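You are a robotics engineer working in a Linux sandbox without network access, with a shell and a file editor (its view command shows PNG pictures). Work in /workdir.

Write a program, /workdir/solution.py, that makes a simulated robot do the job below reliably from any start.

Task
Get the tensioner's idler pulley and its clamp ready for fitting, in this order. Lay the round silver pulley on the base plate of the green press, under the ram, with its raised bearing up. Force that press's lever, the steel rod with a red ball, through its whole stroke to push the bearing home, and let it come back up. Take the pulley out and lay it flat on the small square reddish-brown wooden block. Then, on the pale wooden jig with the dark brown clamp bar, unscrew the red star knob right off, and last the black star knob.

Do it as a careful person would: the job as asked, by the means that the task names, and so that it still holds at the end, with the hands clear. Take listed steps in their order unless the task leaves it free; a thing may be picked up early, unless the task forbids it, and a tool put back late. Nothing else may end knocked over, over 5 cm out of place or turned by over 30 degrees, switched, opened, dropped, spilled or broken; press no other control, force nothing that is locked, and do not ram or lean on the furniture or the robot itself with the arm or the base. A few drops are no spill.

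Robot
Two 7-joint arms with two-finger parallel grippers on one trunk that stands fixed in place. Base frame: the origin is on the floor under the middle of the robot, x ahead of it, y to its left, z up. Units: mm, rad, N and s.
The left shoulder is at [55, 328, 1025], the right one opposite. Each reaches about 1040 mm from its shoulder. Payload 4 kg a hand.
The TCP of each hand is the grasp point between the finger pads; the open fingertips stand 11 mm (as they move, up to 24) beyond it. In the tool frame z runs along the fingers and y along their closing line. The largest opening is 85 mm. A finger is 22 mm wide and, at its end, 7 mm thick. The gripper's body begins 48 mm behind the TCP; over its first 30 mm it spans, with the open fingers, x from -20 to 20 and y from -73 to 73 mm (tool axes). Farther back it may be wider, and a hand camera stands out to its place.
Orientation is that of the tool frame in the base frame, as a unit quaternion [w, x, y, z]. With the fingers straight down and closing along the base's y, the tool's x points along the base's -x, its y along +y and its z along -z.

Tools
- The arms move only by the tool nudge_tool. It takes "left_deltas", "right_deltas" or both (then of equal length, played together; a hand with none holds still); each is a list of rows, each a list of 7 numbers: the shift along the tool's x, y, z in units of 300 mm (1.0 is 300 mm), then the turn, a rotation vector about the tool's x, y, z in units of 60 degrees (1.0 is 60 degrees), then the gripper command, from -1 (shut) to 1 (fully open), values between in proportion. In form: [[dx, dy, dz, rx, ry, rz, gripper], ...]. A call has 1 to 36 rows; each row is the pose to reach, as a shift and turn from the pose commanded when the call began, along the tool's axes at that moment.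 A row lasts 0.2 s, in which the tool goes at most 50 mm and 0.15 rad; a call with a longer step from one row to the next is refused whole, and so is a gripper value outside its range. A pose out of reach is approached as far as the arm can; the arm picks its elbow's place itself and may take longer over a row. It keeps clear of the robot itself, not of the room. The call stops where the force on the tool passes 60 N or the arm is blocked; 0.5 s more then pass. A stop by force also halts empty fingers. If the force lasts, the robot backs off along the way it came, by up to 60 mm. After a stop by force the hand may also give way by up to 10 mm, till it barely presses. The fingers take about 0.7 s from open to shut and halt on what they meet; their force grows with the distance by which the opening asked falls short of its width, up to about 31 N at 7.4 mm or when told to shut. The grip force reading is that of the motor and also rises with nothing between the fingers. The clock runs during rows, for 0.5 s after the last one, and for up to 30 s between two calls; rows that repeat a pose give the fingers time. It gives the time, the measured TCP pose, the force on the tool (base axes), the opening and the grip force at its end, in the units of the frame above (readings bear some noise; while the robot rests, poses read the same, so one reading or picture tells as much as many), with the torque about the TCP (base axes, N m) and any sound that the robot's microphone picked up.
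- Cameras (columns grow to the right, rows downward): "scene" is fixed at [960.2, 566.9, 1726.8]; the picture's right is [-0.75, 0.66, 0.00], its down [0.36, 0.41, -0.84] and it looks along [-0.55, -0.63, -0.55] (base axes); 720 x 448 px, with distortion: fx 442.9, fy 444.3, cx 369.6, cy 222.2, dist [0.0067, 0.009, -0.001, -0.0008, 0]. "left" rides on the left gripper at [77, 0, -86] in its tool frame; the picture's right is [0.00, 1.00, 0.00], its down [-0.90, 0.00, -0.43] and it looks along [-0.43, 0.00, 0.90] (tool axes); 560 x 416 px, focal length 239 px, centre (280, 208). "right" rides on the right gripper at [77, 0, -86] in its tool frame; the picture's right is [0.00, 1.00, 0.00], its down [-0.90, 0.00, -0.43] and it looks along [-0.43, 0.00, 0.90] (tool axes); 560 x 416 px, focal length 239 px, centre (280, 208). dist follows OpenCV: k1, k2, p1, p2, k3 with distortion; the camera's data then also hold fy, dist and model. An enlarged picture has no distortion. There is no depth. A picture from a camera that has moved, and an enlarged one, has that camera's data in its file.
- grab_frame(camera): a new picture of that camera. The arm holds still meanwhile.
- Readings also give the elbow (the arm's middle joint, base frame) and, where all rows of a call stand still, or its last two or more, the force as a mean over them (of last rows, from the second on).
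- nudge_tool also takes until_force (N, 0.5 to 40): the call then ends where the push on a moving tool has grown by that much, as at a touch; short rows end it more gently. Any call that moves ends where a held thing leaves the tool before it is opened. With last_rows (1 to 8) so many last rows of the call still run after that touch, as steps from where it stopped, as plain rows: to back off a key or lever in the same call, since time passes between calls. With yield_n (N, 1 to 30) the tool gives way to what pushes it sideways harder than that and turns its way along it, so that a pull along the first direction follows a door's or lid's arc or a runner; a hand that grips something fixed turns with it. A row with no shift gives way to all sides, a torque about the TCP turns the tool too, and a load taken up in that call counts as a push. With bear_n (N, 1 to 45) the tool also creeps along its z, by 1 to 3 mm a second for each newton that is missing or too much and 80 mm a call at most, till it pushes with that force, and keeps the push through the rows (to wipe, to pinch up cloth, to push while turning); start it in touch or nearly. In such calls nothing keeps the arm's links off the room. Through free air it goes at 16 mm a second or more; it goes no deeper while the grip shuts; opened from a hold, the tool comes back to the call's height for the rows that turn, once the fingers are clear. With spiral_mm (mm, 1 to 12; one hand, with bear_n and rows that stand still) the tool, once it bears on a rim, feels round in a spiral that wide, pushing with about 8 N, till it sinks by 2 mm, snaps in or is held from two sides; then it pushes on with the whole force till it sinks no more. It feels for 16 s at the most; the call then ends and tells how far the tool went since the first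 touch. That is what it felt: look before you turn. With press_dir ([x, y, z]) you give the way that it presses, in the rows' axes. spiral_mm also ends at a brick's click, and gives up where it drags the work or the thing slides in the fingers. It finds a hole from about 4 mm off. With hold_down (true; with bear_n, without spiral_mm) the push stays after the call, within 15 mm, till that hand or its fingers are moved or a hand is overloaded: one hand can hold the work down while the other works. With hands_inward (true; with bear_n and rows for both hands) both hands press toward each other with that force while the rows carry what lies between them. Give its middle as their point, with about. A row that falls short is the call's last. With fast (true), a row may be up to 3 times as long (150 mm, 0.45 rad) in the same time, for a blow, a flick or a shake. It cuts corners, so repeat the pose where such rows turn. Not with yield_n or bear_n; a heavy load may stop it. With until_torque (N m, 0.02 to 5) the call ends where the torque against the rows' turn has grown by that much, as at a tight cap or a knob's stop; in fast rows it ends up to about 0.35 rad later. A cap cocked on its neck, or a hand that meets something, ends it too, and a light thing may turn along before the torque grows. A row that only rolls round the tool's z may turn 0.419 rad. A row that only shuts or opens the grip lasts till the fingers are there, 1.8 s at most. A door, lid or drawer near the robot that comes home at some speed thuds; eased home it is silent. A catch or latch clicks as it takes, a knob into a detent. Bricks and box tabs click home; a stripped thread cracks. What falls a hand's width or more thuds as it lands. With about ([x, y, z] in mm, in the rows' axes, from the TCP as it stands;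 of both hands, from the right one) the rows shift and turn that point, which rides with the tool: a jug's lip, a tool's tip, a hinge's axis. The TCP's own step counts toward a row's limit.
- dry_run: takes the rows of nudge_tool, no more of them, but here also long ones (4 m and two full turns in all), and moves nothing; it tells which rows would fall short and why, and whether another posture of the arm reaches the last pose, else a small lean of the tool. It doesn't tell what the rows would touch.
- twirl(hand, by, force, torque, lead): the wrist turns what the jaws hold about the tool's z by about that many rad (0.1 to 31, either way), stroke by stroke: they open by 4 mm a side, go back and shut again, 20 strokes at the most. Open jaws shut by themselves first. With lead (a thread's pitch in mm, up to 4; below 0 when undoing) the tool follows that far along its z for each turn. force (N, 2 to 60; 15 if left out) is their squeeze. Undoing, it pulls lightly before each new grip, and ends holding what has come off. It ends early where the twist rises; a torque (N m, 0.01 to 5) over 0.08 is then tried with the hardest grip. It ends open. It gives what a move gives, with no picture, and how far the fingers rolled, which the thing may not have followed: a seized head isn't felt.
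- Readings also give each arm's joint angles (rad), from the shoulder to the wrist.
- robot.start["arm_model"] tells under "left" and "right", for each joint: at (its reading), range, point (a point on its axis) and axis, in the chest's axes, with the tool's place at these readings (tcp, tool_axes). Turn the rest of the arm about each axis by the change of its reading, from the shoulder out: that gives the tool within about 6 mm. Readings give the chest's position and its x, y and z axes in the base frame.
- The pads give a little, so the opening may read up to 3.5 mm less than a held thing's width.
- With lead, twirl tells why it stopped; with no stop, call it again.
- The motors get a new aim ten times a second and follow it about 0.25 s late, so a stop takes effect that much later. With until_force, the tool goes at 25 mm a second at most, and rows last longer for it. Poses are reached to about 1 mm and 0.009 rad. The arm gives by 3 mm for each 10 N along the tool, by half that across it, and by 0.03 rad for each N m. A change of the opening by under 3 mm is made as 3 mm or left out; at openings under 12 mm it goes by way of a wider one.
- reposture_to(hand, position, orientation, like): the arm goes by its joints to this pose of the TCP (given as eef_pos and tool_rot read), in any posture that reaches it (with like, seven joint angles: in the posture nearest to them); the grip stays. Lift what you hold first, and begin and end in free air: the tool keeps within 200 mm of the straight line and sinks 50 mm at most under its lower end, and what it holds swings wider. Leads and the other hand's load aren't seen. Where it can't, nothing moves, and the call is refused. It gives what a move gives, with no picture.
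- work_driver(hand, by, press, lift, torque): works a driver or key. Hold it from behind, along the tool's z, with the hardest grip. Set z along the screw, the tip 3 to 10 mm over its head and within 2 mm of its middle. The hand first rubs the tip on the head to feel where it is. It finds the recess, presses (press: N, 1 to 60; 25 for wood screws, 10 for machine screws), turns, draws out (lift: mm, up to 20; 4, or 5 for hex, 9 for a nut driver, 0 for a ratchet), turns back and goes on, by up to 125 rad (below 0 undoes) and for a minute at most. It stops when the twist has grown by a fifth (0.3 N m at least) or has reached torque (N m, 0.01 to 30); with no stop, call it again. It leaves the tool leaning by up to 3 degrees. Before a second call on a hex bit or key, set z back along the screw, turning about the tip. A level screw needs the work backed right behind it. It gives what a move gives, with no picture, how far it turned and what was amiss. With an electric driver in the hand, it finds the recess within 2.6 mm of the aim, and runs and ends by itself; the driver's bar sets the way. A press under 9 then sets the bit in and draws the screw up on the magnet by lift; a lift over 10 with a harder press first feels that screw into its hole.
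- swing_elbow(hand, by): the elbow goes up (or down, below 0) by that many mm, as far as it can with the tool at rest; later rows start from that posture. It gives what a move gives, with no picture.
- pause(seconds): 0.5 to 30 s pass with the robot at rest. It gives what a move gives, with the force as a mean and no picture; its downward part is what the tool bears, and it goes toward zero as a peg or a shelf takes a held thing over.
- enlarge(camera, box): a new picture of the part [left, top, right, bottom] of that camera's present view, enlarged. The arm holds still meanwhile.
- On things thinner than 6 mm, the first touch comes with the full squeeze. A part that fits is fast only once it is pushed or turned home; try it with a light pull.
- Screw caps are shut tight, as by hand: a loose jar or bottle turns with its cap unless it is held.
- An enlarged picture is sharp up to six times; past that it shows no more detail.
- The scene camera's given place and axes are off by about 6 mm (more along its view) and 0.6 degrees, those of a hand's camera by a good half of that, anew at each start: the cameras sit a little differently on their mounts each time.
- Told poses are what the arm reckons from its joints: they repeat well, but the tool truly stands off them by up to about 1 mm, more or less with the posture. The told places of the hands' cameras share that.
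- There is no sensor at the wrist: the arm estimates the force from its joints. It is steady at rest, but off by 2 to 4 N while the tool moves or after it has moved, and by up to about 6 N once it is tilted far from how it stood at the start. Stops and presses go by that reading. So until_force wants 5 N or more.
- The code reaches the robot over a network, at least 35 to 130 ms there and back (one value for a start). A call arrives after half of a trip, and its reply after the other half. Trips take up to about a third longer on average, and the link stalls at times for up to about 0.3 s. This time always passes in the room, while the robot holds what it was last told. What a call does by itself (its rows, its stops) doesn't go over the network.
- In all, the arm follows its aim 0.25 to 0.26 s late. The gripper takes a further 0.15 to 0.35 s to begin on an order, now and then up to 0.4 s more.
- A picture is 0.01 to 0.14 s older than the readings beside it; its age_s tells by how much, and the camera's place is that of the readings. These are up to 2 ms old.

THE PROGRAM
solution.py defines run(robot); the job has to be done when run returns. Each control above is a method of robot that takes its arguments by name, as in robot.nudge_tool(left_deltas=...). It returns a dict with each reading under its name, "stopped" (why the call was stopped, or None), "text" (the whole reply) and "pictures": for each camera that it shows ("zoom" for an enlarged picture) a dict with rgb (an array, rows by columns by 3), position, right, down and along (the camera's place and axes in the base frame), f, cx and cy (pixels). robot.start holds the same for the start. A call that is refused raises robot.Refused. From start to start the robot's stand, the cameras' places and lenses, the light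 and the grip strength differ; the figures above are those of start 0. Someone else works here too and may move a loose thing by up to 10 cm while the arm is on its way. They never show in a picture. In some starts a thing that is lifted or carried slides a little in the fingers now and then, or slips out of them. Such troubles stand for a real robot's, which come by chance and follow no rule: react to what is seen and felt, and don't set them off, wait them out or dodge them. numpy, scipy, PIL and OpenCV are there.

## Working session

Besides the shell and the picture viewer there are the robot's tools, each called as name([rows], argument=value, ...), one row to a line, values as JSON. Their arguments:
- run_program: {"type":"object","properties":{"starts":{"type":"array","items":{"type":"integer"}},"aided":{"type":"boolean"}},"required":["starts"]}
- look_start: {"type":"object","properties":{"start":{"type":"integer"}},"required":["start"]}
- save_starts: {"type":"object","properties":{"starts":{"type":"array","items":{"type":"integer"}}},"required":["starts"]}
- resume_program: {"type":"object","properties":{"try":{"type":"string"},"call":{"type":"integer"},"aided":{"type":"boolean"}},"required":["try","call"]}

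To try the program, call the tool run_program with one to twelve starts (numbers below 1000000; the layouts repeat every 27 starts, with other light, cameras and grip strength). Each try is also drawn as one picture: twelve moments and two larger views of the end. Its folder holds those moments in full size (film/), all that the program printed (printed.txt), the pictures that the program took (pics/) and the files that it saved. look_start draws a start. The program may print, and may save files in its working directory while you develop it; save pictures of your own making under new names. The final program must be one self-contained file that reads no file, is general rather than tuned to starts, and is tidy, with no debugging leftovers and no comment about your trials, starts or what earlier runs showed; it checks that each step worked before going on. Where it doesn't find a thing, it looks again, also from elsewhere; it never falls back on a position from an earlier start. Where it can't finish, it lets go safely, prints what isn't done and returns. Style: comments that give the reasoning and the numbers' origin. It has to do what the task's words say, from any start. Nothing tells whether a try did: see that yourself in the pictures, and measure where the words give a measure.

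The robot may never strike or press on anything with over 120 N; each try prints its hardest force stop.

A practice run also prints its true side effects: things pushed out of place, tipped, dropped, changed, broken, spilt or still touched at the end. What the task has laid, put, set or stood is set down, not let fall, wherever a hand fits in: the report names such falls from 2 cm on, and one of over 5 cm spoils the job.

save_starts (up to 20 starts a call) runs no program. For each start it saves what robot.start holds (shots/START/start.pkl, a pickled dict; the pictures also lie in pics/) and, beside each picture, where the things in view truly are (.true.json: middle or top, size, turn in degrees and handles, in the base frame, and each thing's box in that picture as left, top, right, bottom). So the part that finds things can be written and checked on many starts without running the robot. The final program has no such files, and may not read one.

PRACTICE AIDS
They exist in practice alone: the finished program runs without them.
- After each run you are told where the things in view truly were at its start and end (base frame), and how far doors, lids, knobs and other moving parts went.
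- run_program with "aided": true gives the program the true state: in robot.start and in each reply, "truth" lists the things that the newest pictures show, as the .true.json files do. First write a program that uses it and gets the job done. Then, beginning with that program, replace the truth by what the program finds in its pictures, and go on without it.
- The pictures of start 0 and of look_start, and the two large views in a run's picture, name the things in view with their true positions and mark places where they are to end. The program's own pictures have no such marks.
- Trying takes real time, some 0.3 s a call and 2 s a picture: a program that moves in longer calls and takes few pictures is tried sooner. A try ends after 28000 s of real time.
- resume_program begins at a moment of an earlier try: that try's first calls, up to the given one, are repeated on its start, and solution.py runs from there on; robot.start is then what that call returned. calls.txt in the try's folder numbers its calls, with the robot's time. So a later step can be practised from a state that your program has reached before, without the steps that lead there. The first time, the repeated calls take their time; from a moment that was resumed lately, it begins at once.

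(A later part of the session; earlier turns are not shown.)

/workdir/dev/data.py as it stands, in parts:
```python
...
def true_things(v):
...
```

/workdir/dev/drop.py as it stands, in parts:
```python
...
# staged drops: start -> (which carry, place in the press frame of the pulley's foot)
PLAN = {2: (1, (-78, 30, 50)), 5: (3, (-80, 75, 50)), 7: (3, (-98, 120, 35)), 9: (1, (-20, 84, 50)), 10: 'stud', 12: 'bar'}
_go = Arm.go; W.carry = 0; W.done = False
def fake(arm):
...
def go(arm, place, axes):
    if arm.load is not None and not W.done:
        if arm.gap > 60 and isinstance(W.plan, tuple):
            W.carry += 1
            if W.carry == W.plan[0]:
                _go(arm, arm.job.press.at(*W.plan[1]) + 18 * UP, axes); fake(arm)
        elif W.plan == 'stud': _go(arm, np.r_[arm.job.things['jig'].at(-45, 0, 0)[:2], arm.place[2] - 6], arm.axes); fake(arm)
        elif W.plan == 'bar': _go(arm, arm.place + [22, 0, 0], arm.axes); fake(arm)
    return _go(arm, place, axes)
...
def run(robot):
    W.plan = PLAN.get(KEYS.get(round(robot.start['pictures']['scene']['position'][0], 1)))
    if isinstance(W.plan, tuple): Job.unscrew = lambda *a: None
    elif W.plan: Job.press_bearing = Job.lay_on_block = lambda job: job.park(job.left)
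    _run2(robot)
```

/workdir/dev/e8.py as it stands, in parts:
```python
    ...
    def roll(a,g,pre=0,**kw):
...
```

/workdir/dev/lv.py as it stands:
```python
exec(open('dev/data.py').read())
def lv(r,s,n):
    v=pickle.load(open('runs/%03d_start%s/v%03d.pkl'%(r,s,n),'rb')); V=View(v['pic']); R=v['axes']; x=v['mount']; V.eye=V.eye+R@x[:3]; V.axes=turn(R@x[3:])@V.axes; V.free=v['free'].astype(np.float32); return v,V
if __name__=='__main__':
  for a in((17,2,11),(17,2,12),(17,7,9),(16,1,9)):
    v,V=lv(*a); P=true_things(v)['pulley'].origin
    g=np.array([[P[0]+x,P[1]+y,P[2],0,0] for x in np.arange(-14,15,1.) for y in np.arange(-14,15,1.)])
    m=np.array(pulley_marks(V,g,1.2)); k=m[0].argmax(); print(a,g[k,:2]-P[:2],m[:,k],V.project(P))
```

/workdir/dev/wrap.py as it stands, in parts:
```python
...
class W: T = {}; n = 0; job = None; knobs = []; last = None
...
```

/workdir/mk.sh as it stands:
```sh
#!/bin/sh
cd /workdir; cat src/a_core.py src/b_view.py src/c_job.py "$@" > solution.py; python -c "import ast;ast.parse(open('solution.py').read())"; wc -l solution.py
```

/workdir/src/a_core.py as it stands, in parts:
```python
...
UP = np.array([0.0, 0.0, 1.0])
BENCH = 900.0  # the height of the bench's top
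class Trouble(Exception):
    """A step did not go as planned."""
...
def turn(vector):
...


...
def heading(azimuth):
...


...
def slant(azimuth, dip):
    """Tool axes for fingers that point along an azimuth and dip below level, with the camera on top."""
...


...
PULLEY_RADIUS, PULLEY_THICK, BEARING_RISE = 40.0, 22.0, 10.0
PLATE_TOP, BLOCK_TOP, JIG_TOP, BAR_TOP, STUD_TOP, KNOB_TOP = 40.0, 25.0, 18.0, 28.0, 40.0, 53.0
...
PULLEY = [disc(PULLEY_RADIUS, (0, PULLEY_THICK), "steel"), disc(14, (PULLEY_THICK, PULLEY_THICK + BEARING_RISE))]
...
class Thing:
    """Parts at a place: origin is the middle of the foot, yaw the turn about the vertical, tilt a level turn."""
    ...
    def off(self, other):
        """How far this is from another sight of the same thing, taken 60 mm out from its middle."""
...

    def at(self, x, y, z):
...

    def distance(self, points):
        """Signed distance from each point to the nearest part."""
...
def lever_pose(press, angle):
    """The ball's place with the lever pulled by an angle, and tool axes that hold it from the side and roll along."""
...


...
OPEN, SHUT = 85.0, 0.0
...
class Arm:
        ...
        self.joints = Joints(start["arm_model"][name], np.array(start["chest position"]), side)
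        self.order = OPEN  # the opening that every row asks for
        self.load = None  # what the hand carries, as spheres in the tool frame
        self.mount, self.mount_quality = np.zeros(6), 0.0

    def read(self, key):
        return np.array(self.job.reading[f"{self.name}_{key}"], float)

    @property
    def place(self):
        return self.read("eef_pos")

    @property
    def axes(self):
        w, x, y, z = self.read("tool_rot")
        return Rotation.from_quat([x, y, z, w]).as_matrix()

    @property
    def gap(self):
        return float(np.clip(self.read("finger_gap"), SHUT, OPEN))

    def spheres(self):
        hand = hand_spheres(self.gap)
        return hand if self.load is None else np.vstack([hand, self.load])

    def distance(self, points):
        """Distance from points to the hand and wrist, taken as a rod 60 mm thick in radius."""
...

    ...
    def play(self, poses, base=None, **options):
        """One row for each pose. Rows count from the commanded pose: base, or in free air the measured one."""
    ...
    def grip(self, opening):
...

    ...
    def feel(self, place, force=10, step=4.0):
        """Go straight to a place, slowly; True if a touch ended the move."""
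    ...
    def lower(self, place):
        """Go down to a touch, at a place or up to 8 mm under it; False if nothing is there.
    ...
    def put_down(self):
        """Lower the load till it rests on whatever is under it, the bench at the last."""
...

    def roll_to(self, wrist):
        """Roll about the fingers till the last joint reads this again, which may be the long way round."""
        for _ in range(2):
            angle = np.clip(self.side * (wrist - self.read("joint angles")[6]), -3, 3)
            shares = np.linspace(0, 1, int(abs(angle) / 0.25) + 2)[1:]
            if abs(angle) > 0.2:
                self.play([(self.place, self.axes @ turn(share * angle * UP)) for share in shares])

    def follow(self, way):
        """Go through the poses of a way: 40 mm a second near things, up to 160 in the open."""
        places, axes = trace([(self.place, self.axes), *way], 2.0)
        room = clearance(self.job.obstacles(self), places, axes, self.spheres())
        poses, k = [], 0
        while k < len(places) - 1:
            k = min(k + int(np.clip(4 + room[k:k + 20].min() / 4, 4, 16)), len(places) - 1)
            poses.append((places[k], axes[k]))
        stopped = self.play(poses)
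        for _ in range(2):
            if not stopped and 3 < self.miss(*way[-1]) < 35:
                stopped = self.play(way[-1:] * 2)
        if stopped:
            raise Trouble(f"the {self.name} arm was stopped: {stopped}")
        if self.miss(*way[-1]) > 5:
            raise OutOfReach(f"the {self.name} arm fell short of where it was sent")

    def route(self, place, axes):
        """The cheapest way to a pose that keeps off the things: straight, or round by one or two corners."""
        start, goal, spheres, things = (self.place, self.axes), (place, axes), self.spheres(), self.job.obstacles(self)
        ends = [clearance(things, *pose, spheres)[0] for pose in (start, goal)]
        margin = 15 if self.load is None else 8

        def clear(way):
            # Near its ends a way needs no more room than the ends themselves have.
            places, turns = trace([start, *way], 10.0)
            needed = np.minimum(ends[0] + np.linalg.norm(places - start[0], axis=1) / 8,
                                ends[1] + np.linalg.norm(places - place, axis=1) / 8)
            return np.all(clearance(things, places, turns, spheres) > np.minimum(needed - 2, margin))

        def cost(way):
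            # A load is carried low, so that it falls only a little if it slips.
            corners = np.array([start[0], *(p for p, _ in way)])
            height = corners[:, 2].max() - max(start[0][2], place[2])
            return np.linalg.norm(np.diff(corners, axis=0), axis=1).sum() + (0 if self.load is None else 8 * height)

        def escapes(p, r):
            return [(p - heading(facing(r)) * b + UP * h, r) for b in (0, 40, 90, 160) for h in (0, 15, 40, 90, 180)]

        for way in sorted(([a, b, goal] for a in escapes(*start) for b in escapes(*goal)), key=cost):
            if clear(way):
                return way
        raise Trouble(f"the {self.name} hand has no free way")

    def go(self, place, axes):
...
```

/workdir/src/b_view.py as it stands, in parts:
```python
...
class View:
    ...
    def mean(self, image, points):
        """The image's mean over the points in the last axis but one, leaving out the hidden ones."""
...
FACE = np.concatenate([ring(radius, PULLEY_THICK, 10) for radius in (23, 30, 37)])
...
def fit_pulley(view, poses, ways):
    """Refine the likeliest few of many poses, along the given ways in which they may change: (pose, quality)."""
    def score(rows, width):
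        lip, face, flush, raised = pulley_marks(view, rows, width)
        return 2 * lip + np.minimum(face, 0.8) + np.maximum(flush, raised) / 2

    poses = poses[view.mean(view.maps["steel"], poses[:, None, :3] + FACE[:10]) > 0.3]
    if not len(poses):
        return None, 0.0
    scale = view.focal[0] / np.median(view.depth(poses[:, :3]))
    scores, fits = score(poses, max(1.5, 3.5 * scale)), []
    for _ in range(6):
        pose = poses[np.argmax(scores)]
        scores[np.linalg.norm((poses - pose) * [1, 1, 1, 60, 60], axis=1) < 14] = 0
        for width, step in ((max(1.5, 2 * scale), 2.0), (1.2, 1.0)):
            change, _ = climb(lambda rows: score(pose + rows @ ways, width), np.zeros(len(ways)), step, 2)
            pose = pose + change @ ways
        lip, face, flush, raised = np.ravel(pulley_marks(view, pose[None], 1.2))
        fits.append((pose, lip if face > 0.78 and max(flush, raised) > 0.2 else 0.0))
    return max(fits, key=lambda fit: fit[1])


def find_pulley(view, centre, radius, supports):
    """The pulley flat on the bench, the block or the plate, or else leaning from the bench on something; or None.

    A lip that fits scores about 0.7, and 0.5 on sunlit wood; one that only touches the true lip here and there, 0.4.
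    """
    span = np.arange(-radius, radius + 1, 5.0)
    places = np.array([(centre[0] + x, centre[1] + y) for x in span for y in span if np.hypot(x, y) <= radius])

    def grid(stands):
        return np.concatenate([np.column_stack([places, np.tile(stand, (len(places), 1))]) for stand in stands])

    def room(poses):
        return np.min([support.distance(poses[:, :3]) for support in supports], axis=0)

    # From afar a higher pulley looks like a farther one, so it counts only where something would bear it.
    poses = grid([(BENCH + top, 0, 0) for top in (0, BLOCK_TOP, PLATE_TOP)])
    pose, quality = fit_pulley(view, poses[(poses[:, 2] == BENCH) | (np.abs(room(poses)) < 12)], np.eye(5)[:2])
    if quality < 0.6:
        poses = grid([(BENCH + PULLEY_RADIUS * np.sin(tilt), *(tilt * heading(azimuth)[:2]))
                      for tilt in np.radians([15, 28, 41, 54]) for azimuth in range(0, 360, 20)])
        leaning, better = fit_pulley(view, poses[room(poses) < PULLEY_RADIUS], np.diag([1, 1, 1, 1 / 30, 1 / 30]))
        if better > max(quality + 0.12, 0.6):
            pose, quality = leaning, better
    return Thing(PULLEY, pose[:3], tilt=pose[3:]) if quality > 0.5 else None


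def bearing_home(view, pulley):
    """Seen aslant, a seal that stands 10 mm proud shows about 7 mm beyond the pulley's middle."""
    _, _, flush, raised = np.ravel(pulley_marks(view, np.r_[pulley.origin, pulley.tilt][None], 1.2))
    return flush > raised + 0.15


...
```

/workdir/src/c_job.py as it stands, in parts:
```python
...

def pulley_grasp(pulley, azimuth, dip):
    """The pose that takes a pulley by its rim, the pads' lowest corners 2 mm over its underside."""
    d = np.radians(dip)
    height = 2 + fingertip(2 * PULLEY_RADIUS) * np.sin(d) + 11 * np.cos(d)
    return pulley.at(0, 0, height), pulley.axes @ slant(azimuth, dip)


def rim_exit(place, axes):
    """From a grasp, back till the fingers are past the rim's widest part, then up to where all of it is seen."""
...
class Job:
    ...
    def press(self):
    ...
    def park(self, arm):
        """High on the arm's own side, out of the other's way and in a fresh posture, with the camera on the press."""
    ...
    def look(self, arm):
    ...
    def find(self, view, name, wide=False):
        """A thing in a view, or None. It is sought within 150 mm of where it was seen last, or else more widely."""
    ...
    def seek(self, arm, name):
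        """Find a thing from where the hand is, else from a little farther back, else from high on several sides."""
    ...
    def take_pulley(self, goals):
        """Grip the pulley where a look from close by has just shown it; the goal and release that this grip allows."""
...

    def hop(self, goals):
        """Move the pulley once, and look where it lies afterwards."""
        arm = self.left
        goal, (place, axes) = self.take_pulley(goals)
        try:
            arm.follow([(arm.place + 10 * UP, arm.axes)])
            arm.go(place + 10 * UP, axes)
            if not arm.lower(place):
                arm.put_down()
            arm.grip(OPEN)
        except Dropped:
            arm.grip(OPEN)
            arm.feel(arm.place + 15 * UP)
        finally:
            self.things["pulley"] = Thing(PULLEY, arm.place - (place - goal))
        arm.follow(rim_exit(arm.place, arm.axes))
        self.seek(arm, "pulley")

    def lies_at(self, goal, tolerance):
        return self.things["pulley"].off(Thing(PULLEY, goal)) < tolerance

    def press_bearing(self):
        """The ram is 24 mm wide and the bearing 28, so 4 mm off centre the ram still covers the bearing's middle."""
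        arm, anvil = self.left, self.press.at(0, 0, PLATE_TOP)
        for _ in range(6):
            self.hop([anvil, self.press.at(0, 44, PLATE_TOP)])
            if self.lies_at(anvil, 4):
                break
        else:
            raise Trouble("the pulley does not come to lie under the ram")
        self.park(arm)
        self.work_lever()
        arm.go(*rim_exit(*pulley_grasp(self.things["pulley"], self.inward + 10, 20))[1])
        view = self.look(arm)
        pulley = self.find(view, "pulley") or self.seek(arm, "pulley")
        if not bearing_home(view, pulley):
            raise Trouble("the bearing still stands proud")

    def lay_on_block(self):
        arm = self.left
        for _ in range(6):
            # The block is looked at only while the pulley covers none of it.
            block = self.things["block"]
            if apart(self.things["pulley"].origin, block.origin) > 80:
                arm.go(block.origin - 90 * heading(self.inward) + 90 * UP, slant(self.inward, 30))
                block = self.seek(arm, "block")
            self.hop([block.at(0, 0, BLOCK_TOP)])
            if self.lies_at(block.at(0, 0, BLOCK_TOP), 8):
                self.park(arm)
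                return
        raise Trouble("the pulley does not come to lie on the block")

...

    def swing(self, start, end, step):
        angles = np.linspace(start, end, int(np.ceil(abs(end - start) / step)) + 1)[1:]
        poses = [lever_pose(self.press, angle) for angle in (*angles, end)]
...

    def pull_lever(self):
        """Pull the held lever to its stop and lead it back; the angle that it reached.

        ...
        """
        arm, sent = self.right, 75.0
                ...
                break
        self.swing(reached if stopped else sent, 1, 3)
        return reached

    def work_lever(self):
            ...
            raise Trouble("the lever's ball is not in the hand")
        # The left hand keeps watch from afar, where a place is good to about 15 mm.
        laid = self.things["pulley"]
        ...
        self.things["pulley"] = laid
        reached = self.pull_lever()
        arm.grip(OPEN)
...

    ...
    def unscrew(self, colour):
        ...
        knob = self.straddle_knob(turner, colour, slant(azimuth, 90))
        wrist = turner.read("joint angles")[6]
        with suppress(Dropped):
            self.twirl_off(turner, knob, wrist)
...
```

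View /workdir/pics/m0.png

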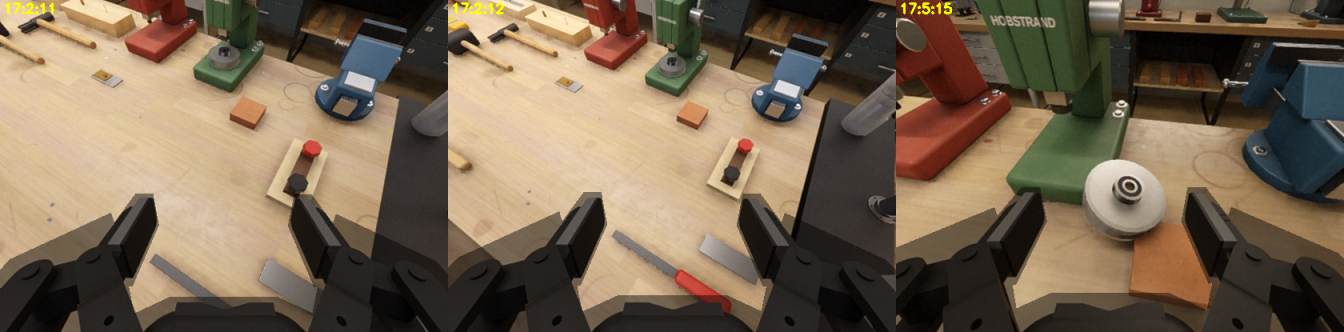

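```bash
cd /workdir && cat > dev/ed.py <<'EOF'
class Ed:
    def __init__(s,f): s.f='/workdir/src/'+f; s.s=open(s.f).read()
    def __call__(s,a,b):
        assert s.s.count(a)==1,(s.s.count(a),a); s.s=s.s.replace(a,b); open(s.f,'w').write(s.s)
    def between(s,a,b,new):
        i=s.s.index(a); j=s.s.index(b,i); s.s=s.s[:i]+new+s.s[j:]; open(s.f,'w').write(s.s)
A,B,C=Ed('a_core.py'),Ed('b_view.py'),Ed('c_job.py')
EOF
python - <<'EOF'
exec(open('/workdir/dev/ed.py').read())
A.between("    def roll_to(self","    def follow(",'''    def roll(self, angle):
        """Roll about the fingers; a positive angle raises the last joint's reading on either arm."""
        shares = np.linspace(0, 1, int(abs(angle) / 0.25) + 2)[1:]
        self.play([(self.place, self.axes @ turn(self.side * share * angle * UP)) for share in shares])

    def roll_to(self, wrist):
        """Roll till the last joint reads this again. The elbow takes up part of a roll, so it may need two."""
        for _ in range(2):
            if abs(wrist - self.wrist) > 0.2:
                self.roll(np.clip(wrist - self.wrist, -3, 3))

''')
A('''    def spheres(self):''','''    @property
    def wrist(self):
        return self.read("joint angles")[6]

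    def spheres(self):''')
A("        margin = 15 if self.load is None else 8\n","")
A("np.minimum(needed - 2, margin))","np.minimum(needed - 2, 15))")
A("            # Near its ends a way needs no more room than the ends themselves have.","            # A way keeps 15 mm of room, but near its ends no more than the ends themselves have.")
B("face > 0.78 and max(flush, raised) > 0.2","face > 0.65 and max(flush, raised) > 0.2 and np.linalg.norm(pose[3:]) < 1.1")
B('''        fits.append((pose, lip if face > 0.65 and max(flush, raised) > 0.2 and np.linalg.norm(pose[3:]) < 1.1 else 0.0))''','''        likely = face > 0.65 and max(flush, raised) > 0.2 and np.linalg.norm(pose[3:]) < 1.1
        fits.append((pose, lip if likely else 0.0))''')
B.between("def find_pulley(","def bearing_home(",'''def find_pulley(view, centre, radius, supports):
    """The pulley flat on the bench, the block or the plate, or else as a slip may have left it; or None.

    A lip that fits scores about 0.7, and 0.5 on sunlit wood; one that only touches the true lip here and there, 0.4.
    """
    span = np.arange(-radius, radius + 1, 5.0)
    places = np.array([(centre[0] + x, centre[1] + y) for x in span for y in span if np.hypot(x, y) <= radius])

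    def grid(stands, reach):
        # From afar a higher pulley looks like a farther one, so it counts only where something would bear it.
        poses = np.concatenate([np.column_stack([places, np.tile(stand, (len(places), 1))]) for stand in stands])
        room = np.min([support.distance(poses[:, :3]) for support in supports], axis=0)
        return poses[(room > -12) & ((room < reach) | (poses[:, 2] < BENCH + 15))]

    levels = [(BENCH + top, 0, 0) for top in (0, BLOCK_TOP, PLATE_TOP)]
    pose, quality = fit_pulley(view, grid(levels, 12), np.eye(5)[:2])
    if quality < 0.6:
        # It may stand on its bearing, lean on that or on an edge, or bridge the plate and the block.
        slopes = [(15, 10), (21, 14), (28, 19), (41, 26), (54, 32), (15, 33), (21, PLATE_TOP + 14)]
        stands = [(BENCH + height, *(np.radians(tilt) * heading(azimuth)[:2]))
                  for tilt, height in slopes for azimuth in range(0, 360, 20)]
        stands += [(level + BEARING_RISE, 0, 0) for level, _, _ in levels]
        fallen, better = fit_pulley(view, grid(stands, PULLEY_RADIUS), np.diag([1, 1, 1, 1 / 30, 1 / 30]))
        if better > max(quality + 0.1, 0.6):
            pose, quality = fallen, better
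    return Thing(PULLEY, pose[:3], tilt=pose[3:]) if quality > 0.5 else None


''')
C.between("    def hop(self","    def lay_on_block(",'''    def hop(self, goals):
        """Move the pulley once and look where it lies afterwards; False if it was not set down but slipped."""
        arm, laid = self.left, False
        goal, (place, axes) = self.take_pulley(goals)
        try:
            arm.follow([(arm.place + LIFT * UP, arm.axes)])
            arm.go(place + LIFT * UP, axes)
            laid = arm.lower(place)
            if not laid:
                arm.put_down()
            arm.grip(OPEN)
        except Dropped:
            arm.grip(OPEN)
            arm.feel(arm.place + 10 * UP)
        finally:
            self.things["pulley"] = Thing(PULLEY, np.r_[arm.place[:2], goal[2]])
        arm.follow(rim_exit(arm.place, arm.axes))
        self.seek(arm, "pulley")
        return laid

    def turn_over(self):
        """Roll an upside-down pulley over and rest it on its edge, from where it settles with the bearing up.

        It is taken from the plate at a dip of 20 degrees. Rolled over, the hand must dip 42 to keep its camera off
        the bench, which leaves the pulley 62 degrees steep; it would stay on its rim only beyond 74.
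        """
        arm = self.left
        self.take_pulley([self.press.at(0, 0, PLATE_TOP)])
        wrist = arm.wrist
        try:
            with suppress(Dropped):
                arm.follow([(arm.place + 8 * UP, arm.axes)])
                arm.go(self.press.at(0, 170, 85), slant(self.inward + 10, 42))
                arm.roll(-np.pi)
                arm.put_down()
        finally:
            self.things["pulley"] = Thing(PULLEY, np.r_[arm.place[:2], BENCH])
        arm.grip(OPEN)
        arm.feel(arm.place - 100 * arm.axes[:, 2])
        arm.roll_to(wrist)
        self.seek(arm, "pulley")

    def lies_at(self, goal, tolerance):
        return self.things["pulley"].off(Thing(PULLEY, goal)) < tolerance

    def press_bearing(self):
        """The ram is 24 mm wide and the bearing 28, so 4 mm off centre the ram still bears on it squarely."""
        arm, anvil = self.left, self.press.at(0, 0, PLATE_TOP)
        for _ in range(10):
            if self.things["pulley"].origin[2] > anvil[2] + BEARING_RISE / 2:  # it stands on its bearing
                self.turn_over()
            elif self.hop([anvil, self.press.at(0, 44, PLATE_TOP)]) and self.lies_at(anvil, 4):
                break
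        else:
            raise Trouble("the pulley does not come to lie under the ram")
        self.park(arm)
        self.work_lever()
        arm.go(*rim_exit(*pulley_grasp(self.things["pulley"], self.inward + 10, 20))[1])
        view = self.look(arm)
        pulley = self.find(view, "pulley")
        if pulley is None or not bearing_home(view, pulley):
            raise Trouble("the bearing is not seen to be home")

''')
C('''            self.hop([block.at(0, 0, BLOCK_TOP)])
            if self.lies_at(block.at(0, 0, BLOCK_TOP), 8):
''','''            top = block.at(0, 0, BLOCK_TOP)
            if self.hop([top]) and self.lies_at(top, 8):
''')
C('''def pulley_grasp(''','''LIFT = 18.0  # the pulley is carried this high over what it crosses, since it may slide 12 mm down in the fingers


def pulley_grasp(''')
C.between("    def swing(self","    def pull_lever(",'''    def swing(self, start, end, step, pressing=True):
        """Lead the ball along its arc. A pressing hand lags, so its rows count from where it was sent."""
        angles = np.linspace(start, end, int(np.ceil(abs(end - start) / step)) + 1)[1:]
        poses = [lever_pose(self.press, angle) for angle in (*angles, end)]
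        return self.right.play(poses, lever_pose(self.press, start) if pressing else None)

''')
C("self.swing(reached if stopped else sent, 1, 3)","self.swing(reached if stopped else sent, 1, 3, pressing=not stopped)")
C.between("        # The left hand keeps watch","        reached = self.pull_lever()",'''        # From where the left hand is parked, the pulley's face reads 0.7 as steel and the bare plate 0.
        view = self.look(self.left)
        if view.mean(view.maps["steel"], self.things["pulley"].origin + FACE) < 0.3:
            raise Trouble("the pulley is no longer under the ram")
''')
C('''        wrist = turner.read("joint angles")[6]
''','''        wrist = turner.wrist
''')
w=open('/workdir/dev/drop.py').read()
w=w.replace("PLAN = {2: (1, (-78, 30, 50)), 5: (3, (-80, 75, 50)), 7: (3, (-98, 120, 35)), 9: (1, (-20, 84, 50)), 10: 'stud', 12: 'bar'}","PLAN = {9: (1, (-20, 84, 50)), 3: (1, (-80, 30, 58)), 4: (1, (-92, 40, 58)), 10: 'stud'}")
w=w.replace("elif W.plan == 'stud': _go(arm, np.r_[arm.job.things['jig'].at(-45, 0, 0)[:2], arm.place[2] - 6], arm.axes); fake(arm)","elif W.plan == 'stud': arm.feel(np.r_[arm.job.things['jig'].at(-45, 0, 0)[:2], arm.place[2]]); arm.lower(arm.place - 12 * UP); fake(arm)")
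w=w.replace("elif W.plan: Job.press_bearing = Job.lay_on_block = lambda job: job.park(job.left)","elif W.plan:\n        Job.press_bearing = Job.lay_on_block = lambda job: job.park(job.left); u = Job.unscrew; Job.unscrew = lambda j, c: c == 'red' and u(j, c)")
open('/workdir/dev/drop.py','w').write(w)
EOF
./mk.sh dev/wrap.py dev/drop.py; python dev/t_plan3.py 0 | tail -1 ; echo; cat > dev/t10.py <<'EOF'
exec(open('dev/lv.py').read().split("if __name__")[0]); import time
for a in [(17,5,n) for n in range(15,20)]+[(17,9,n) for n in range(5,10)]+[(17,2,11),(17,7,15),(17,7,16)]:
    v,V=lv(*a); T=true_things(v); t=v['all']['idler pulley']; t0=time.time()
    p=find_pulley(V,T['pulley'].origin+[20,20,0],150,[T[k] for k in('press','block','jig','vise')])
    print(a,t['tilt'],p and ((p.at(0,0,11)-t['centre']).round(),np.degrees(p.tilt).round()),'%.1fs'%(time.time()-t0))
EOF
python dev/t10.py
```

```text
1368 solution.py
(0, 0) -80/20G h65 l214 | (-5, 30) -80/20G h65 l196 | (-30, 50) -80/20G h65 l161 | (-110, 60) -50/40G h35 l71 | (-60, 115) -20/40G h35 l95 | (-110, 30) 10/55G h50 l155 | (0, 115) -80/30G h50 l194 | 
(17, 5, 15) 16 (array([-0., -1.,  0.]), array([ -1., -16.])) 2.0s
(17, 5, 16) 16 (array([-0., -2., -1.]), array([ -1., -15.])) 2.1s
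(17, 5, 17) 16 (array([ 0., -1., -1.]), array([  0., -17.])) 2.2s
(17, 5, 18) 16 (array([ 0., -1.,  0.]), array([  0., -15.])) 2.0s
(17, 5, 19) 16 (array([ 0., -1.,  1.]), array([ -1., -16.])) 1.7s
(17, 9, 5) 180 (array([-1.,  1.,  0.]), array([-8., -6.])) 1.1s
(17, 9, 6) 180 (array([ -0.,   0., -10.]), array([0., 0.])) 0.1s
(17, 9, 7) 180 (array([-1., -0., -1.]), array([-1.,  0.])) 1.2s
(17, 9, 8) 180 (array([-0., -0., -1.]), array([-1.,  0.])) 1.0s
(17, 9, 9) 180 (array([-0., -0., -1.]), array([-1.,  0.])) 1.2s
(17, 2, 11) 0 (array([ 1., -1.,  0.]), array([0., 0.])) 0.1s
(17, 7, 15) 26 (array([ 2., -2., -3.]), array([-0., 26.])) 1.9s
(17, 7, 16) 26 (array([ 2., -2., -3.]), array([-0., 26.])) 1.6s
```

```bash
cd /workdir && cat mk.sh && wc -l src/*.py dev/wrap.py dev/drop.py && cat src/a_core.py
```

```text
#!/bin/sh
cd /workdir; cat src/a_core.py src/b_view.py src/c_job.py "$@" > solution.py; python -c "import ast;ast.parse(open('solution.py').read())"; wc -l solution.py
  410 src/a_core.py
  361 src/b_view.py
  506 src/c_job.py
   67 dev/wrap.py
   24 dev/drop.py
 1368 total
"""Press the idler pulley's bearing home, lay the pulley on its block, and take the jig's star knobs off.

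The left hand carries the pulley by its rim, the right hand pulls the lever, and for each knob one hand holds
the jig down while the other unscrews. Things are found by fitting their known shapes to the pictures.
Units are mm and N; azimuths, dips and yaws are in degrees, turns in rad. Places are in the robot's base frame.
"""
from collections import namedtuple
from contextlib import suppress
from itertools import product

import cv2
import numpy as np
from scipy.spatial.transform import Rotation

UP = np.array([0.0, 0.0, 1.0])
BENCH = 900.0  # the height of the bench's top


class Trouble(Exception):
    """A step did not go as planned."""


class Dropped(Trouble):
    """What the hand carried has slipped out of it."""


class OutOfReach(Trouble):
    """The arm fell short of a pose without touching anything."""


# ---------------------------------------------------------------- geometry

def turn(vector):
    return cv2.Rodrigues(np.asarray(vector, float))[0]


def turn_of(matrix):
    return Rotation.from_matrix(matrix).as_rotvec()


def heading(azimuth):
    a = np.radians(azimuth)
    return np.array([np.cos(a), np.sin(a), 0.0])


def azimuth_of(vector):
    return float(np.degrees(np.arctan2(vector[1], vector[0])))


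def slant(azimuth, dip):
    """Tool axes for fingers that point along an azimuth and dip below level, with the camera on top."""
    ahead, d = heading(azimuth), np.radians(dip)
    z = ahead * np.cos(d) - UP * np.sin(d)
    x = ahead * np.sin(d) + UP * np.cos(d)
    return np.column_stack([x, np.cross(z, x), z])


def facing(axes):
    """The azimuth of a slanted tool; its closing line gives that even with the fingers straight down."""
    return azimuth_of(axes[:, 1]) + 90


def apart(a, b):
    """Distance seen from above."""
    return float(np.hypot(a[0] - b[0], a[1] - b[1]))


def trace(way, spacing=4.0):
    """Poses close together along straight legs through the poses of a way; a radian counts as 250 mm."""
    places, axes = [way[0][0][None]], [way[0][1][None]]
    for (p0, r0), (p1, r1) in zip(way, way[1:]):
        w = turn_of(r0.T @ r1)
        count = int(max(np.linalg.norm(p1 - p0), 250 * np.linalg.norm(w)) / spacing) + 1
        share = np.arange(1, count + 1)[:, None] / count
        places.append(p0 + (p1 - p0) * share)
        axes.append(r0 @ Rotation.from_rotvec(w * share).as_matrix())
    return np.concatenate(places), np.concatenate(axes)


# ---------------------------------------------------------------- the things on the bench

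# A part is an upright prism with rounded corners, in its thing's own frame. The sizes are the things' own,
# as measured in the hand cameras' pictures. Parts with a colour are looked for; all parts are kept clear of.
Part = namedtuple("Part", "x y z corner colour")


def disc(radius, z, colour=None, x=0.0):
    return Part((x - radius, x + radius), (-radius, radius), z, radius, colour)


PULLEY_RADIUS, PULLEY_THICK, BEARING_RISE = 40.0, 22.0, 10.0
PLATE_TOP, BLOCK_TOP, JIG_TOP, BAR_TOP, STUD_TOP, KNOB_TOP = 40.0, 25.0, 18.0, 28.0, 40.0, 53.0
KNOB_RADIUS, KNOB_TALL, KNOB_AT = 17.5, 25.0, {"red": -45.0, "black": 45.0}
# The press's frame lies under the ram, with y toward its open side. The lever rests leaning back.
PIVOT, LEVER_LENGTH, LEVER_REST, BALL_RADIUS = np.array([-50.0, -35.0, 185.0]), 239.0, -17.5, 17.0

PRESS = [Part((-63.5, 63.5), (-148, 70), (0, PLATE_TOP), 8, "green"),
         Part((-30, 30), (-145, -80), (PLATE_TOP, 245), 6, "green"),
         Part((-35, 35), (-145, 28), (134, 245), 6, "green"),
         Part((-12, 12), (-12, 12), (100, 330), 0, None),
         Part((-65, -30), (-52, -18), (168, 202), 0, None)]
LEVER = [Part((-56, -44), (-75, -30), (200, 310), 5, None), Part((-67, -33), (-124, -65), (310, 430), 15, None)]
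VISE = [disc(73, (0, 16), "blue"),
        Part((-37, 37), (-55, 80), (10, 82), 0, "blue"),
        Part((-54, 54), (-60, -12), (78, 125), 0, "blue"),
        Part((-54, 54), (-160, -115), (36, 125), 0, "blue"),
        Part((-85, 85), (-195, -170), (35, 65), 0, None)]
PULLEY = [disc(PULLEY_RADIUS, (0, PULLEY_THICK), "steel"), disc(14, (PULLEY_THICK, PULLEY_THICK + BEARING_RISE))]
BLOCK = [Part((-35, 35), (-35, 35), (0, BLOCK_TOP), 0, "cherry")]
JIG = [Part((-80, 80), (-40, 40), (0, JIG_TOP), 0, None), Part((-59, 59), (-14, 14), (JIG_TOP, BAR_TOP), 0, "brown")]


def knob_parts(colour, x=0.0, foot=0.0):
    return [disc(9, (foot, foot + 12), colour, x), disc(KNOB_RADIUS, (foot + 12, foot + KNOB_TALL), colour, x)]


def jig_parts(knobs):
    """The jig with these knobs still on it, and bare studs for the others."""
    parts = list(JIG)
    for colour, x in KNOB_AT.items():
        parts += knob_parts(colour, x, BAR_TOP) if colour in knobs else [disc(4, (BAR_TOP, STUD_TOP), None, x)]
    return parts


class Thing:
    """Parts at a place: origin is the middle of the foot, yaw the turn about the vertical, tilt a level turn."""

    def __init__(self, parts, origin, yaw=0.0, tilt=(0.0, 0.0)):
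        self.parts, self.origin, self.yaw, self.tilt = parts, np.array(origin, float), float(yaw), np.array(tilt)
        self.axes = turn([*tilt, 0.0]) @ turn(np.radians(yaw) * UP)

    def off(self, other):
        """How far this is from another sight of the same thing, taken 60 mm out from its middle."""
        return float(np.linalg.norm(self.origin - other.origin) + 60 * np.linalg.norm(turn_of(self.axes.T @ other.axes)))

    def at(self, x, y, z):
        return self.origin + self.axes @ [x, y, z]

    def distance(self, points):
        """Signed distance from each point to the nearest part."""
        local = (points - self.origin) @ self.axes
        nearest = np.inf
        for part in self.parts:
            low, high = np.transpose([part.x, part.y, part.z])
            out = np.abs(local - (low + high) / 2) - (high - low) / 2
            a, b, up = out[..., 0] + part.corner, out[..., 1] + part.corner, out[..., 2]
            side = np.hypot(np.maximum(a, 0), np.maximum(b, 0)) + np.minimum(np.maximum(a, b), 0) - part.corner
            nearest = np.minimum(nearest, np.hypot(np.maximum(side, 0), np.maximum(up, 0))
                                 + np.minimum(np.maximum(side, up), 0))
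        return nearest


def lever_pose(press, angle):
    """The ball's place with the lever pulled by an angle, and tool axes that hold it from the side and roll along."""
    swing = press.axes @ turn([-np.radians(angle + LEVER_REST), 0, 0])
    return press.at(*PIVOT) + swing @ (LEVER_LENGTH * UP), swing @ slant(0, 0)


def lever_angle(press, place):
    local = (place - press.at(*PIVOT)) @ press.axes
    return float(np.degrees(np.arctan2(local[1], local[2]))) - LEVER_REST


# ---------------------------------------------------------------- the arms

OPEN, SHUT = 85.0, 0.0
KNOB_OPENING = 56.0  # 10 mm a side round a knob, and clear of the other knob


def fingertip(opening):
    """How far the tips stand beyond the TCP: 11 mm open, 24 mm shut, on the arc of their linkage."""
    return 24 - 13 * (opening / OPEN) ** 2


def hand_spheres(opening):
    """The hand and wrist as spheres (x, y, z, radius) in the tool frame."""
    tip, pad, shut = fingertip(opening), opening / 2, 1 - opening / OPEN
    joint = np.array([pad + 23, tip - 50])
    knuckle = np.array([62 - 7 * shut, -87 + 24 * shut])
    finger = [(8, pad + 3.5, tip - 3.5, 3.5), (0, pad + 3.5, tip - 3.5, 3.5), (7.5, pad + 3.5, tip - 13, 3.5),
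              (7, pad + 5, tip - 23, 4), (6, pad + 10, tip - 36, 7), (5, *joint, 9),
              (5, *(joint + knuckle) / 2, 9), (5, *knuckle, 9), (12, pad / 2 + 10, -52, 8), (0, 20, -72, 22)]
    spheres = {(sx * x, sy * y, z, r) for x, y, z, r in finger for sx in (-1, 1) for sy in (-1, 1)}
    spheres |= {(0, 0, -115, 40)} | {(0, 0, z, 47) for z in range(-160, -341, -30)}
    camera = {(77, 0, -86, 20), (55, 0, -115, 16), (55, 25, -170, 28), (55, -25, -170, 28)}
    connector = {(-47, y, z, 19) for y in (-5, 5) for z in (-106, -125)}
    return np.array(sorted(spheres | camera | connector), float)


def clearance(things, places, axes, spheres):
    """For each tool pose, the least room between the spheres and the bench or any of the things."""
    points = np.einsum("kij,nj->kni", np.reshape(axes, (-1, 3, 3)), spheres[:, :3]) + np.reshape(places, (-1, 1, 3))
    room = points[..., 2] - BENCH
    for thing in things:
        room = np.minimum(room, thing.distance(points))
    return (room - spheres[:, 3]).min(axis=1)


class Joints:
    """One arm's kinematics, from the model that the robot gives at its start."""

    def __init__(self, model, chest, side):
        self.side, self.home = side, np.array(model["at"])
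        self.low, self.high = np.transpose(model["range"])
        self.points, self.tcp = np.array(model["point"]) + chest, np.array(model["tcp"]) + chest
        self.axes = np.array(model["axis"]) / np.linalg.norm(model["axis"], axis=1, keepdims=True)
        self.tool = Rotation.from_matrix(np.transpose(model["tool_axes"])).as_matrix()

    def forward(self, angles):
        rotation, shift, points, axes = np.eye(3), np.zeros(3), [], []
        for point, axis, change in zip(self.points, self.axes, angles - self.home):
            points.append(rotation @ point + shift)
            axes.append(rotation @ axis)
            step = turn(axis * change)
            shift, rotation = shift + rotation @ (point - step @ point), rotation @ step
        return rotation @ self.tcp + shift, rotation @ self.tool, np.array(points), np.array(axes)

    def solve(self, place, tool, angles):
        """Damped least squares from the given angles, the third of which stays; None if it doesn't get there."""
        for _ in range(30):
            p, r, points, axes = self.forward(angles)
            error = np.r_[(place - p) / 300, cv2.Rodrigues(tool @ r.T)[0].ravel()]
            if np.linalg.norm(error) < 2e-3:
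                return angles
            jacobian = np.vstack([np.cross(axes, p - points).T / 300, axes.T]) * [1, 1, 0, 1, 1, 1, 1]
            step = jacobian.T @ np.linalg.solve(jacobian @ jacobian.T + 1e-3 * np.eye(6), error)
            angles = np.clip(angles + step * min(1, 0.4 / np.abs(step).max()), self.low, self.high)
        return None

    def spare(self, angles):
        """How far, in rad, the most hard-pressed joint is from its limit."""
        return float(np.minimum(angles - self.low, self.high - angles).min())

    def posture(self, place, tool):
        """Joint angles for a pose with the elbow up or a little out, and no joint at its limit; or None."""
        wrist = place - 310 * tool[:, 2] - self.points[1]
        best = None
        for elbow, bend, roll in product((0.0, -0.7), (0.8, -0.6), (0.8, -0.8)):
            seed = np.array([-self.side * np.arctan2(wrist[1], wrist[0]), 0.6, elbow, 1.5, 0.0, bend, roll])
            angles = self.solve(place, tool, seed)
            if angles is not None and self.spare(angles) > (0.1 if best is None else self.spare(best) + 0.05):
                best = angles
            if best is not None and self.spare(best) > 0.35:
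                break
        return best


class Arm:
    """One arm. Every reply holds the readings of both, so they share the latest one through the job."""

    def __init__(self, job, name, side):
        self.job, self.name, self.side = job, name, side
        start = job.robot.start
        self.joints = Joints(start["arm_model"][name], np.array(start["chest position"]), side)
        self.order = OPEN  # the opening that every row asks for
        self.load = None  # what the hand carries, as spheres in the tool frame
        self.mount, self.mount_quality = np.zeros(6), 0.0

    def read(self, key):
        return np.array(self.job.reading[f"{self.name}_{key}"], float)

    @property
    def place(self):
        return self.read("eef_pos")

    @property
    def axes(self):
        w, x, y, z = self.read("tool_rot")
        return Rotation.from_quat([x, y, z, w]).as_matrix()

    @property
    def gap(self):
        return float(np.clip(self.read("finger_gap"), SHUT, OPEN))

    @property
    def wrist(self):
        return self.read("joint angles")[6]

    def spheres(self):
        hand = hand_spheres(self.gap)
        return hand if self.load is None else np.vstack([hand, self.load])

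    def distance(self, points):
        """Distance from points to the hand and wrist, taken as a rod 60 mm thick in radius."""
        local = (points - self.place) @ self.axes
        return np.linalg.norm(local - np.clip(local, [0, 0, -340], [0, 0, -35]), axis=-1) - 60

    def call(self, control, **arguments):
        self.job.reading = getattr(self.job.robot, control)(**arguments)
        stopped = self.job.reading["stopped"]
        if self.load is not None and (self.gap < 10 or "left the tool" in (stopped or "")):
            self.load = None
            raise Dropped(f"something slipped out of the {self.name} hand")
        return stopped

    def play(self, poses, base=None, **options):
        """One row for each pose. Rows count from the commanded pose: base, or in free air the measured one."""
        for first in range(0, len(poses), 36):
            p0, r0 = base or (self.place, self.axes)
            rows = [[*((p - p0) @ r0 / 300), *(turn_of(r0.T @ r) / (np.pi / 3)), 2 * self.order / OPEN - 1]
                    for p, r in poses[first:first + 36]]
            stopped = self.call("nudge_tool", **{f"{self.name}_deltas": np.array(rows).tolist()}, **options)
            if stopped:
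                return stopped
            base = poses[first:first + 36][-1]
        return None

    def grip(self, opening):
        self.order = opening
        if opening != SHUT:
            self.load = None
        self.play([(self.place, self.axes)])

    def miss(self, place, axes):
        return max(np.linalg.norm(self.place - place), 150 * np.linalg.norm(turn_of(self.axes.T @ axes)))

    def feel(self, place, force=10, step=4.0):
        """Go straight to a place, slowly; True if a touch ended the move."""
        places, axes = trace([(self.place, self.axes), (place, self.axes)], step)
        return bool(self.play(list(zip(places[1:], axes[1:])), until_force=force))

    def lower(self, place):
        """Go down to a touch, at a place or up to 8 mm under it; False if nothing is there.

        The force reading wavers by 4 N, so a stop well above the place only counts once it repeats.
        """
        last = np.inf
        for _ in range(5):
            if not self.feel(place - 8 * UP, 6, 3.0):
                return False
            if self.place[2] < place[2] + 2 or self.place[2] > last - 1:
                break
            last = self.place[2]
        return True

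    def put_down(self):
        """Lower the load till it rests on whatever is under it, the bench at the last."""
        points = self.place + self.load[:, :3] @ self.axes.T
        self.lower(self.place - (np.min(points[:, 2] - self.load[:, 3]) - BENCH) * UP)

    def roll(self, angle):
        """Roll about the fingers; a positive angle raises the last joint's reading on either arm."""
        shares = np.linspace(0, 1, int(abs(angle) / 0.25) + 2)[1:]
        self.play([(self.place, self.axes @ turn(self.side * share * angle * UP)) for share in shares])

    def roll_to(self, wrist):
        """Roll till the last joint reads this again. The elbow takes up part of a roll, so it may need two."""
        for _ in range(2):
            if abs(wrist - self.wrist) > 0.2:
                self.roll(np.clip(wrist - self.wrist, -3, 3))

    def follow(self, way):
        """Go through the poses of a way: 40 mm a second near things, up to 160 in the open."""
        places, axes = trace([(self.place, self.axes), *way], 2.0)
        room = clearance(self.job.obstacles(self), places, axes, self.spheres())
        poses, k = [], 0
        while k < len(places) - 1:
            k = min(k + int(np.clip(4 + room[k:k + 20].min() / 4, 4, 16)), len(places) - 1)
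            poses.append((places[k], axes[k]))
        stopped = self.play(poses)
        for _ in range(2):
            if not stopped and 3 < self.miss(*way[-1]) < 35:
                stopped = self.play(way[-1:] * 2)
        if stopped:
            raise Trouble(f"the {self.name} arm was stopped: {stopped}")
        if self.miss(*way[-1]) > 5:
            raise OutOfReach(f"the {self.name} arm fell short of where it was sent")

    def route(self, place, axes):
        """The cheapest way to a pose that keeps off the things: straight, or round by one or two corners."""
        start, goal, spheres, things = (self.place, self.axes), (place, axes), self.spheres(), self.job.obstacles(self)
        ends = [clearance(things, *pose, spheres)[0] for pose in (start, goal)]

        def clear(way):
            # A way keeps 15 mm of room, but near its ends no more than the ends themselves have.
            places, turns = trace([start, *way], 10.0)
            needed = np.minimum(ends[0] + np.linalg.norm(places - start[0], axis=1) / 8,
                                ends[1] + np.linalg.norm(places - place, axis=1) / 8)
            return np.all(clearance(things, places, turns, spheres) > np.minimum(needed - 2, 15))

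        def cost(way):
            # A load is carried low, so that it falls only a little if it slips.
            corners = np.array([start[0], *(p for p, _ in way)])
            height = corners[:, 2].max() - max(start[0][2], place[2])
            return np.linalg.norm(np.diff(corners, axis=0), axis=1).sum() + (0 if self.load is None else 8 * height)

        def escapes(p, r):
            return [(p - heading(facing(r)) * b + UP * h, r) for b in (0, 40, 90, 160) for h in (0, 15, 40, 90, 180)]

        for way in sorted(([a, b, goal] for a in escapes(*start) for b in escapes(*goal)), key=cost):
            if clear(way):
                return way
        raise Trouble(f"the {self.name} hand has no free way")

    def go(self, place, axes):
        if self.miss(place, axes) > 1.5:
            self.follow(self.route(place, axes))

    def reposture(self, place, axes):
        """Go by the joints to an elbow-up posture. The tool may stray, so both ends must be high above the work."""
        like = self.joints.posture(place, axes)
        if like is None:
            raise OutOfReach(f"the {self.name} arm cannot reach that far")
        x, y, z, w = Rotation.from_matrix(axes).as_quat().tolist()
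        try:
            self.call("reposture_to", hand=self.name, position=place.tolist(), orientation=[w, x, y, z],
                      like=like.tolist())
        except self.job.robot.Refused:
            pass  # it knows no way by the joints; the straight way below may still do
        self.go(place, axes)
```

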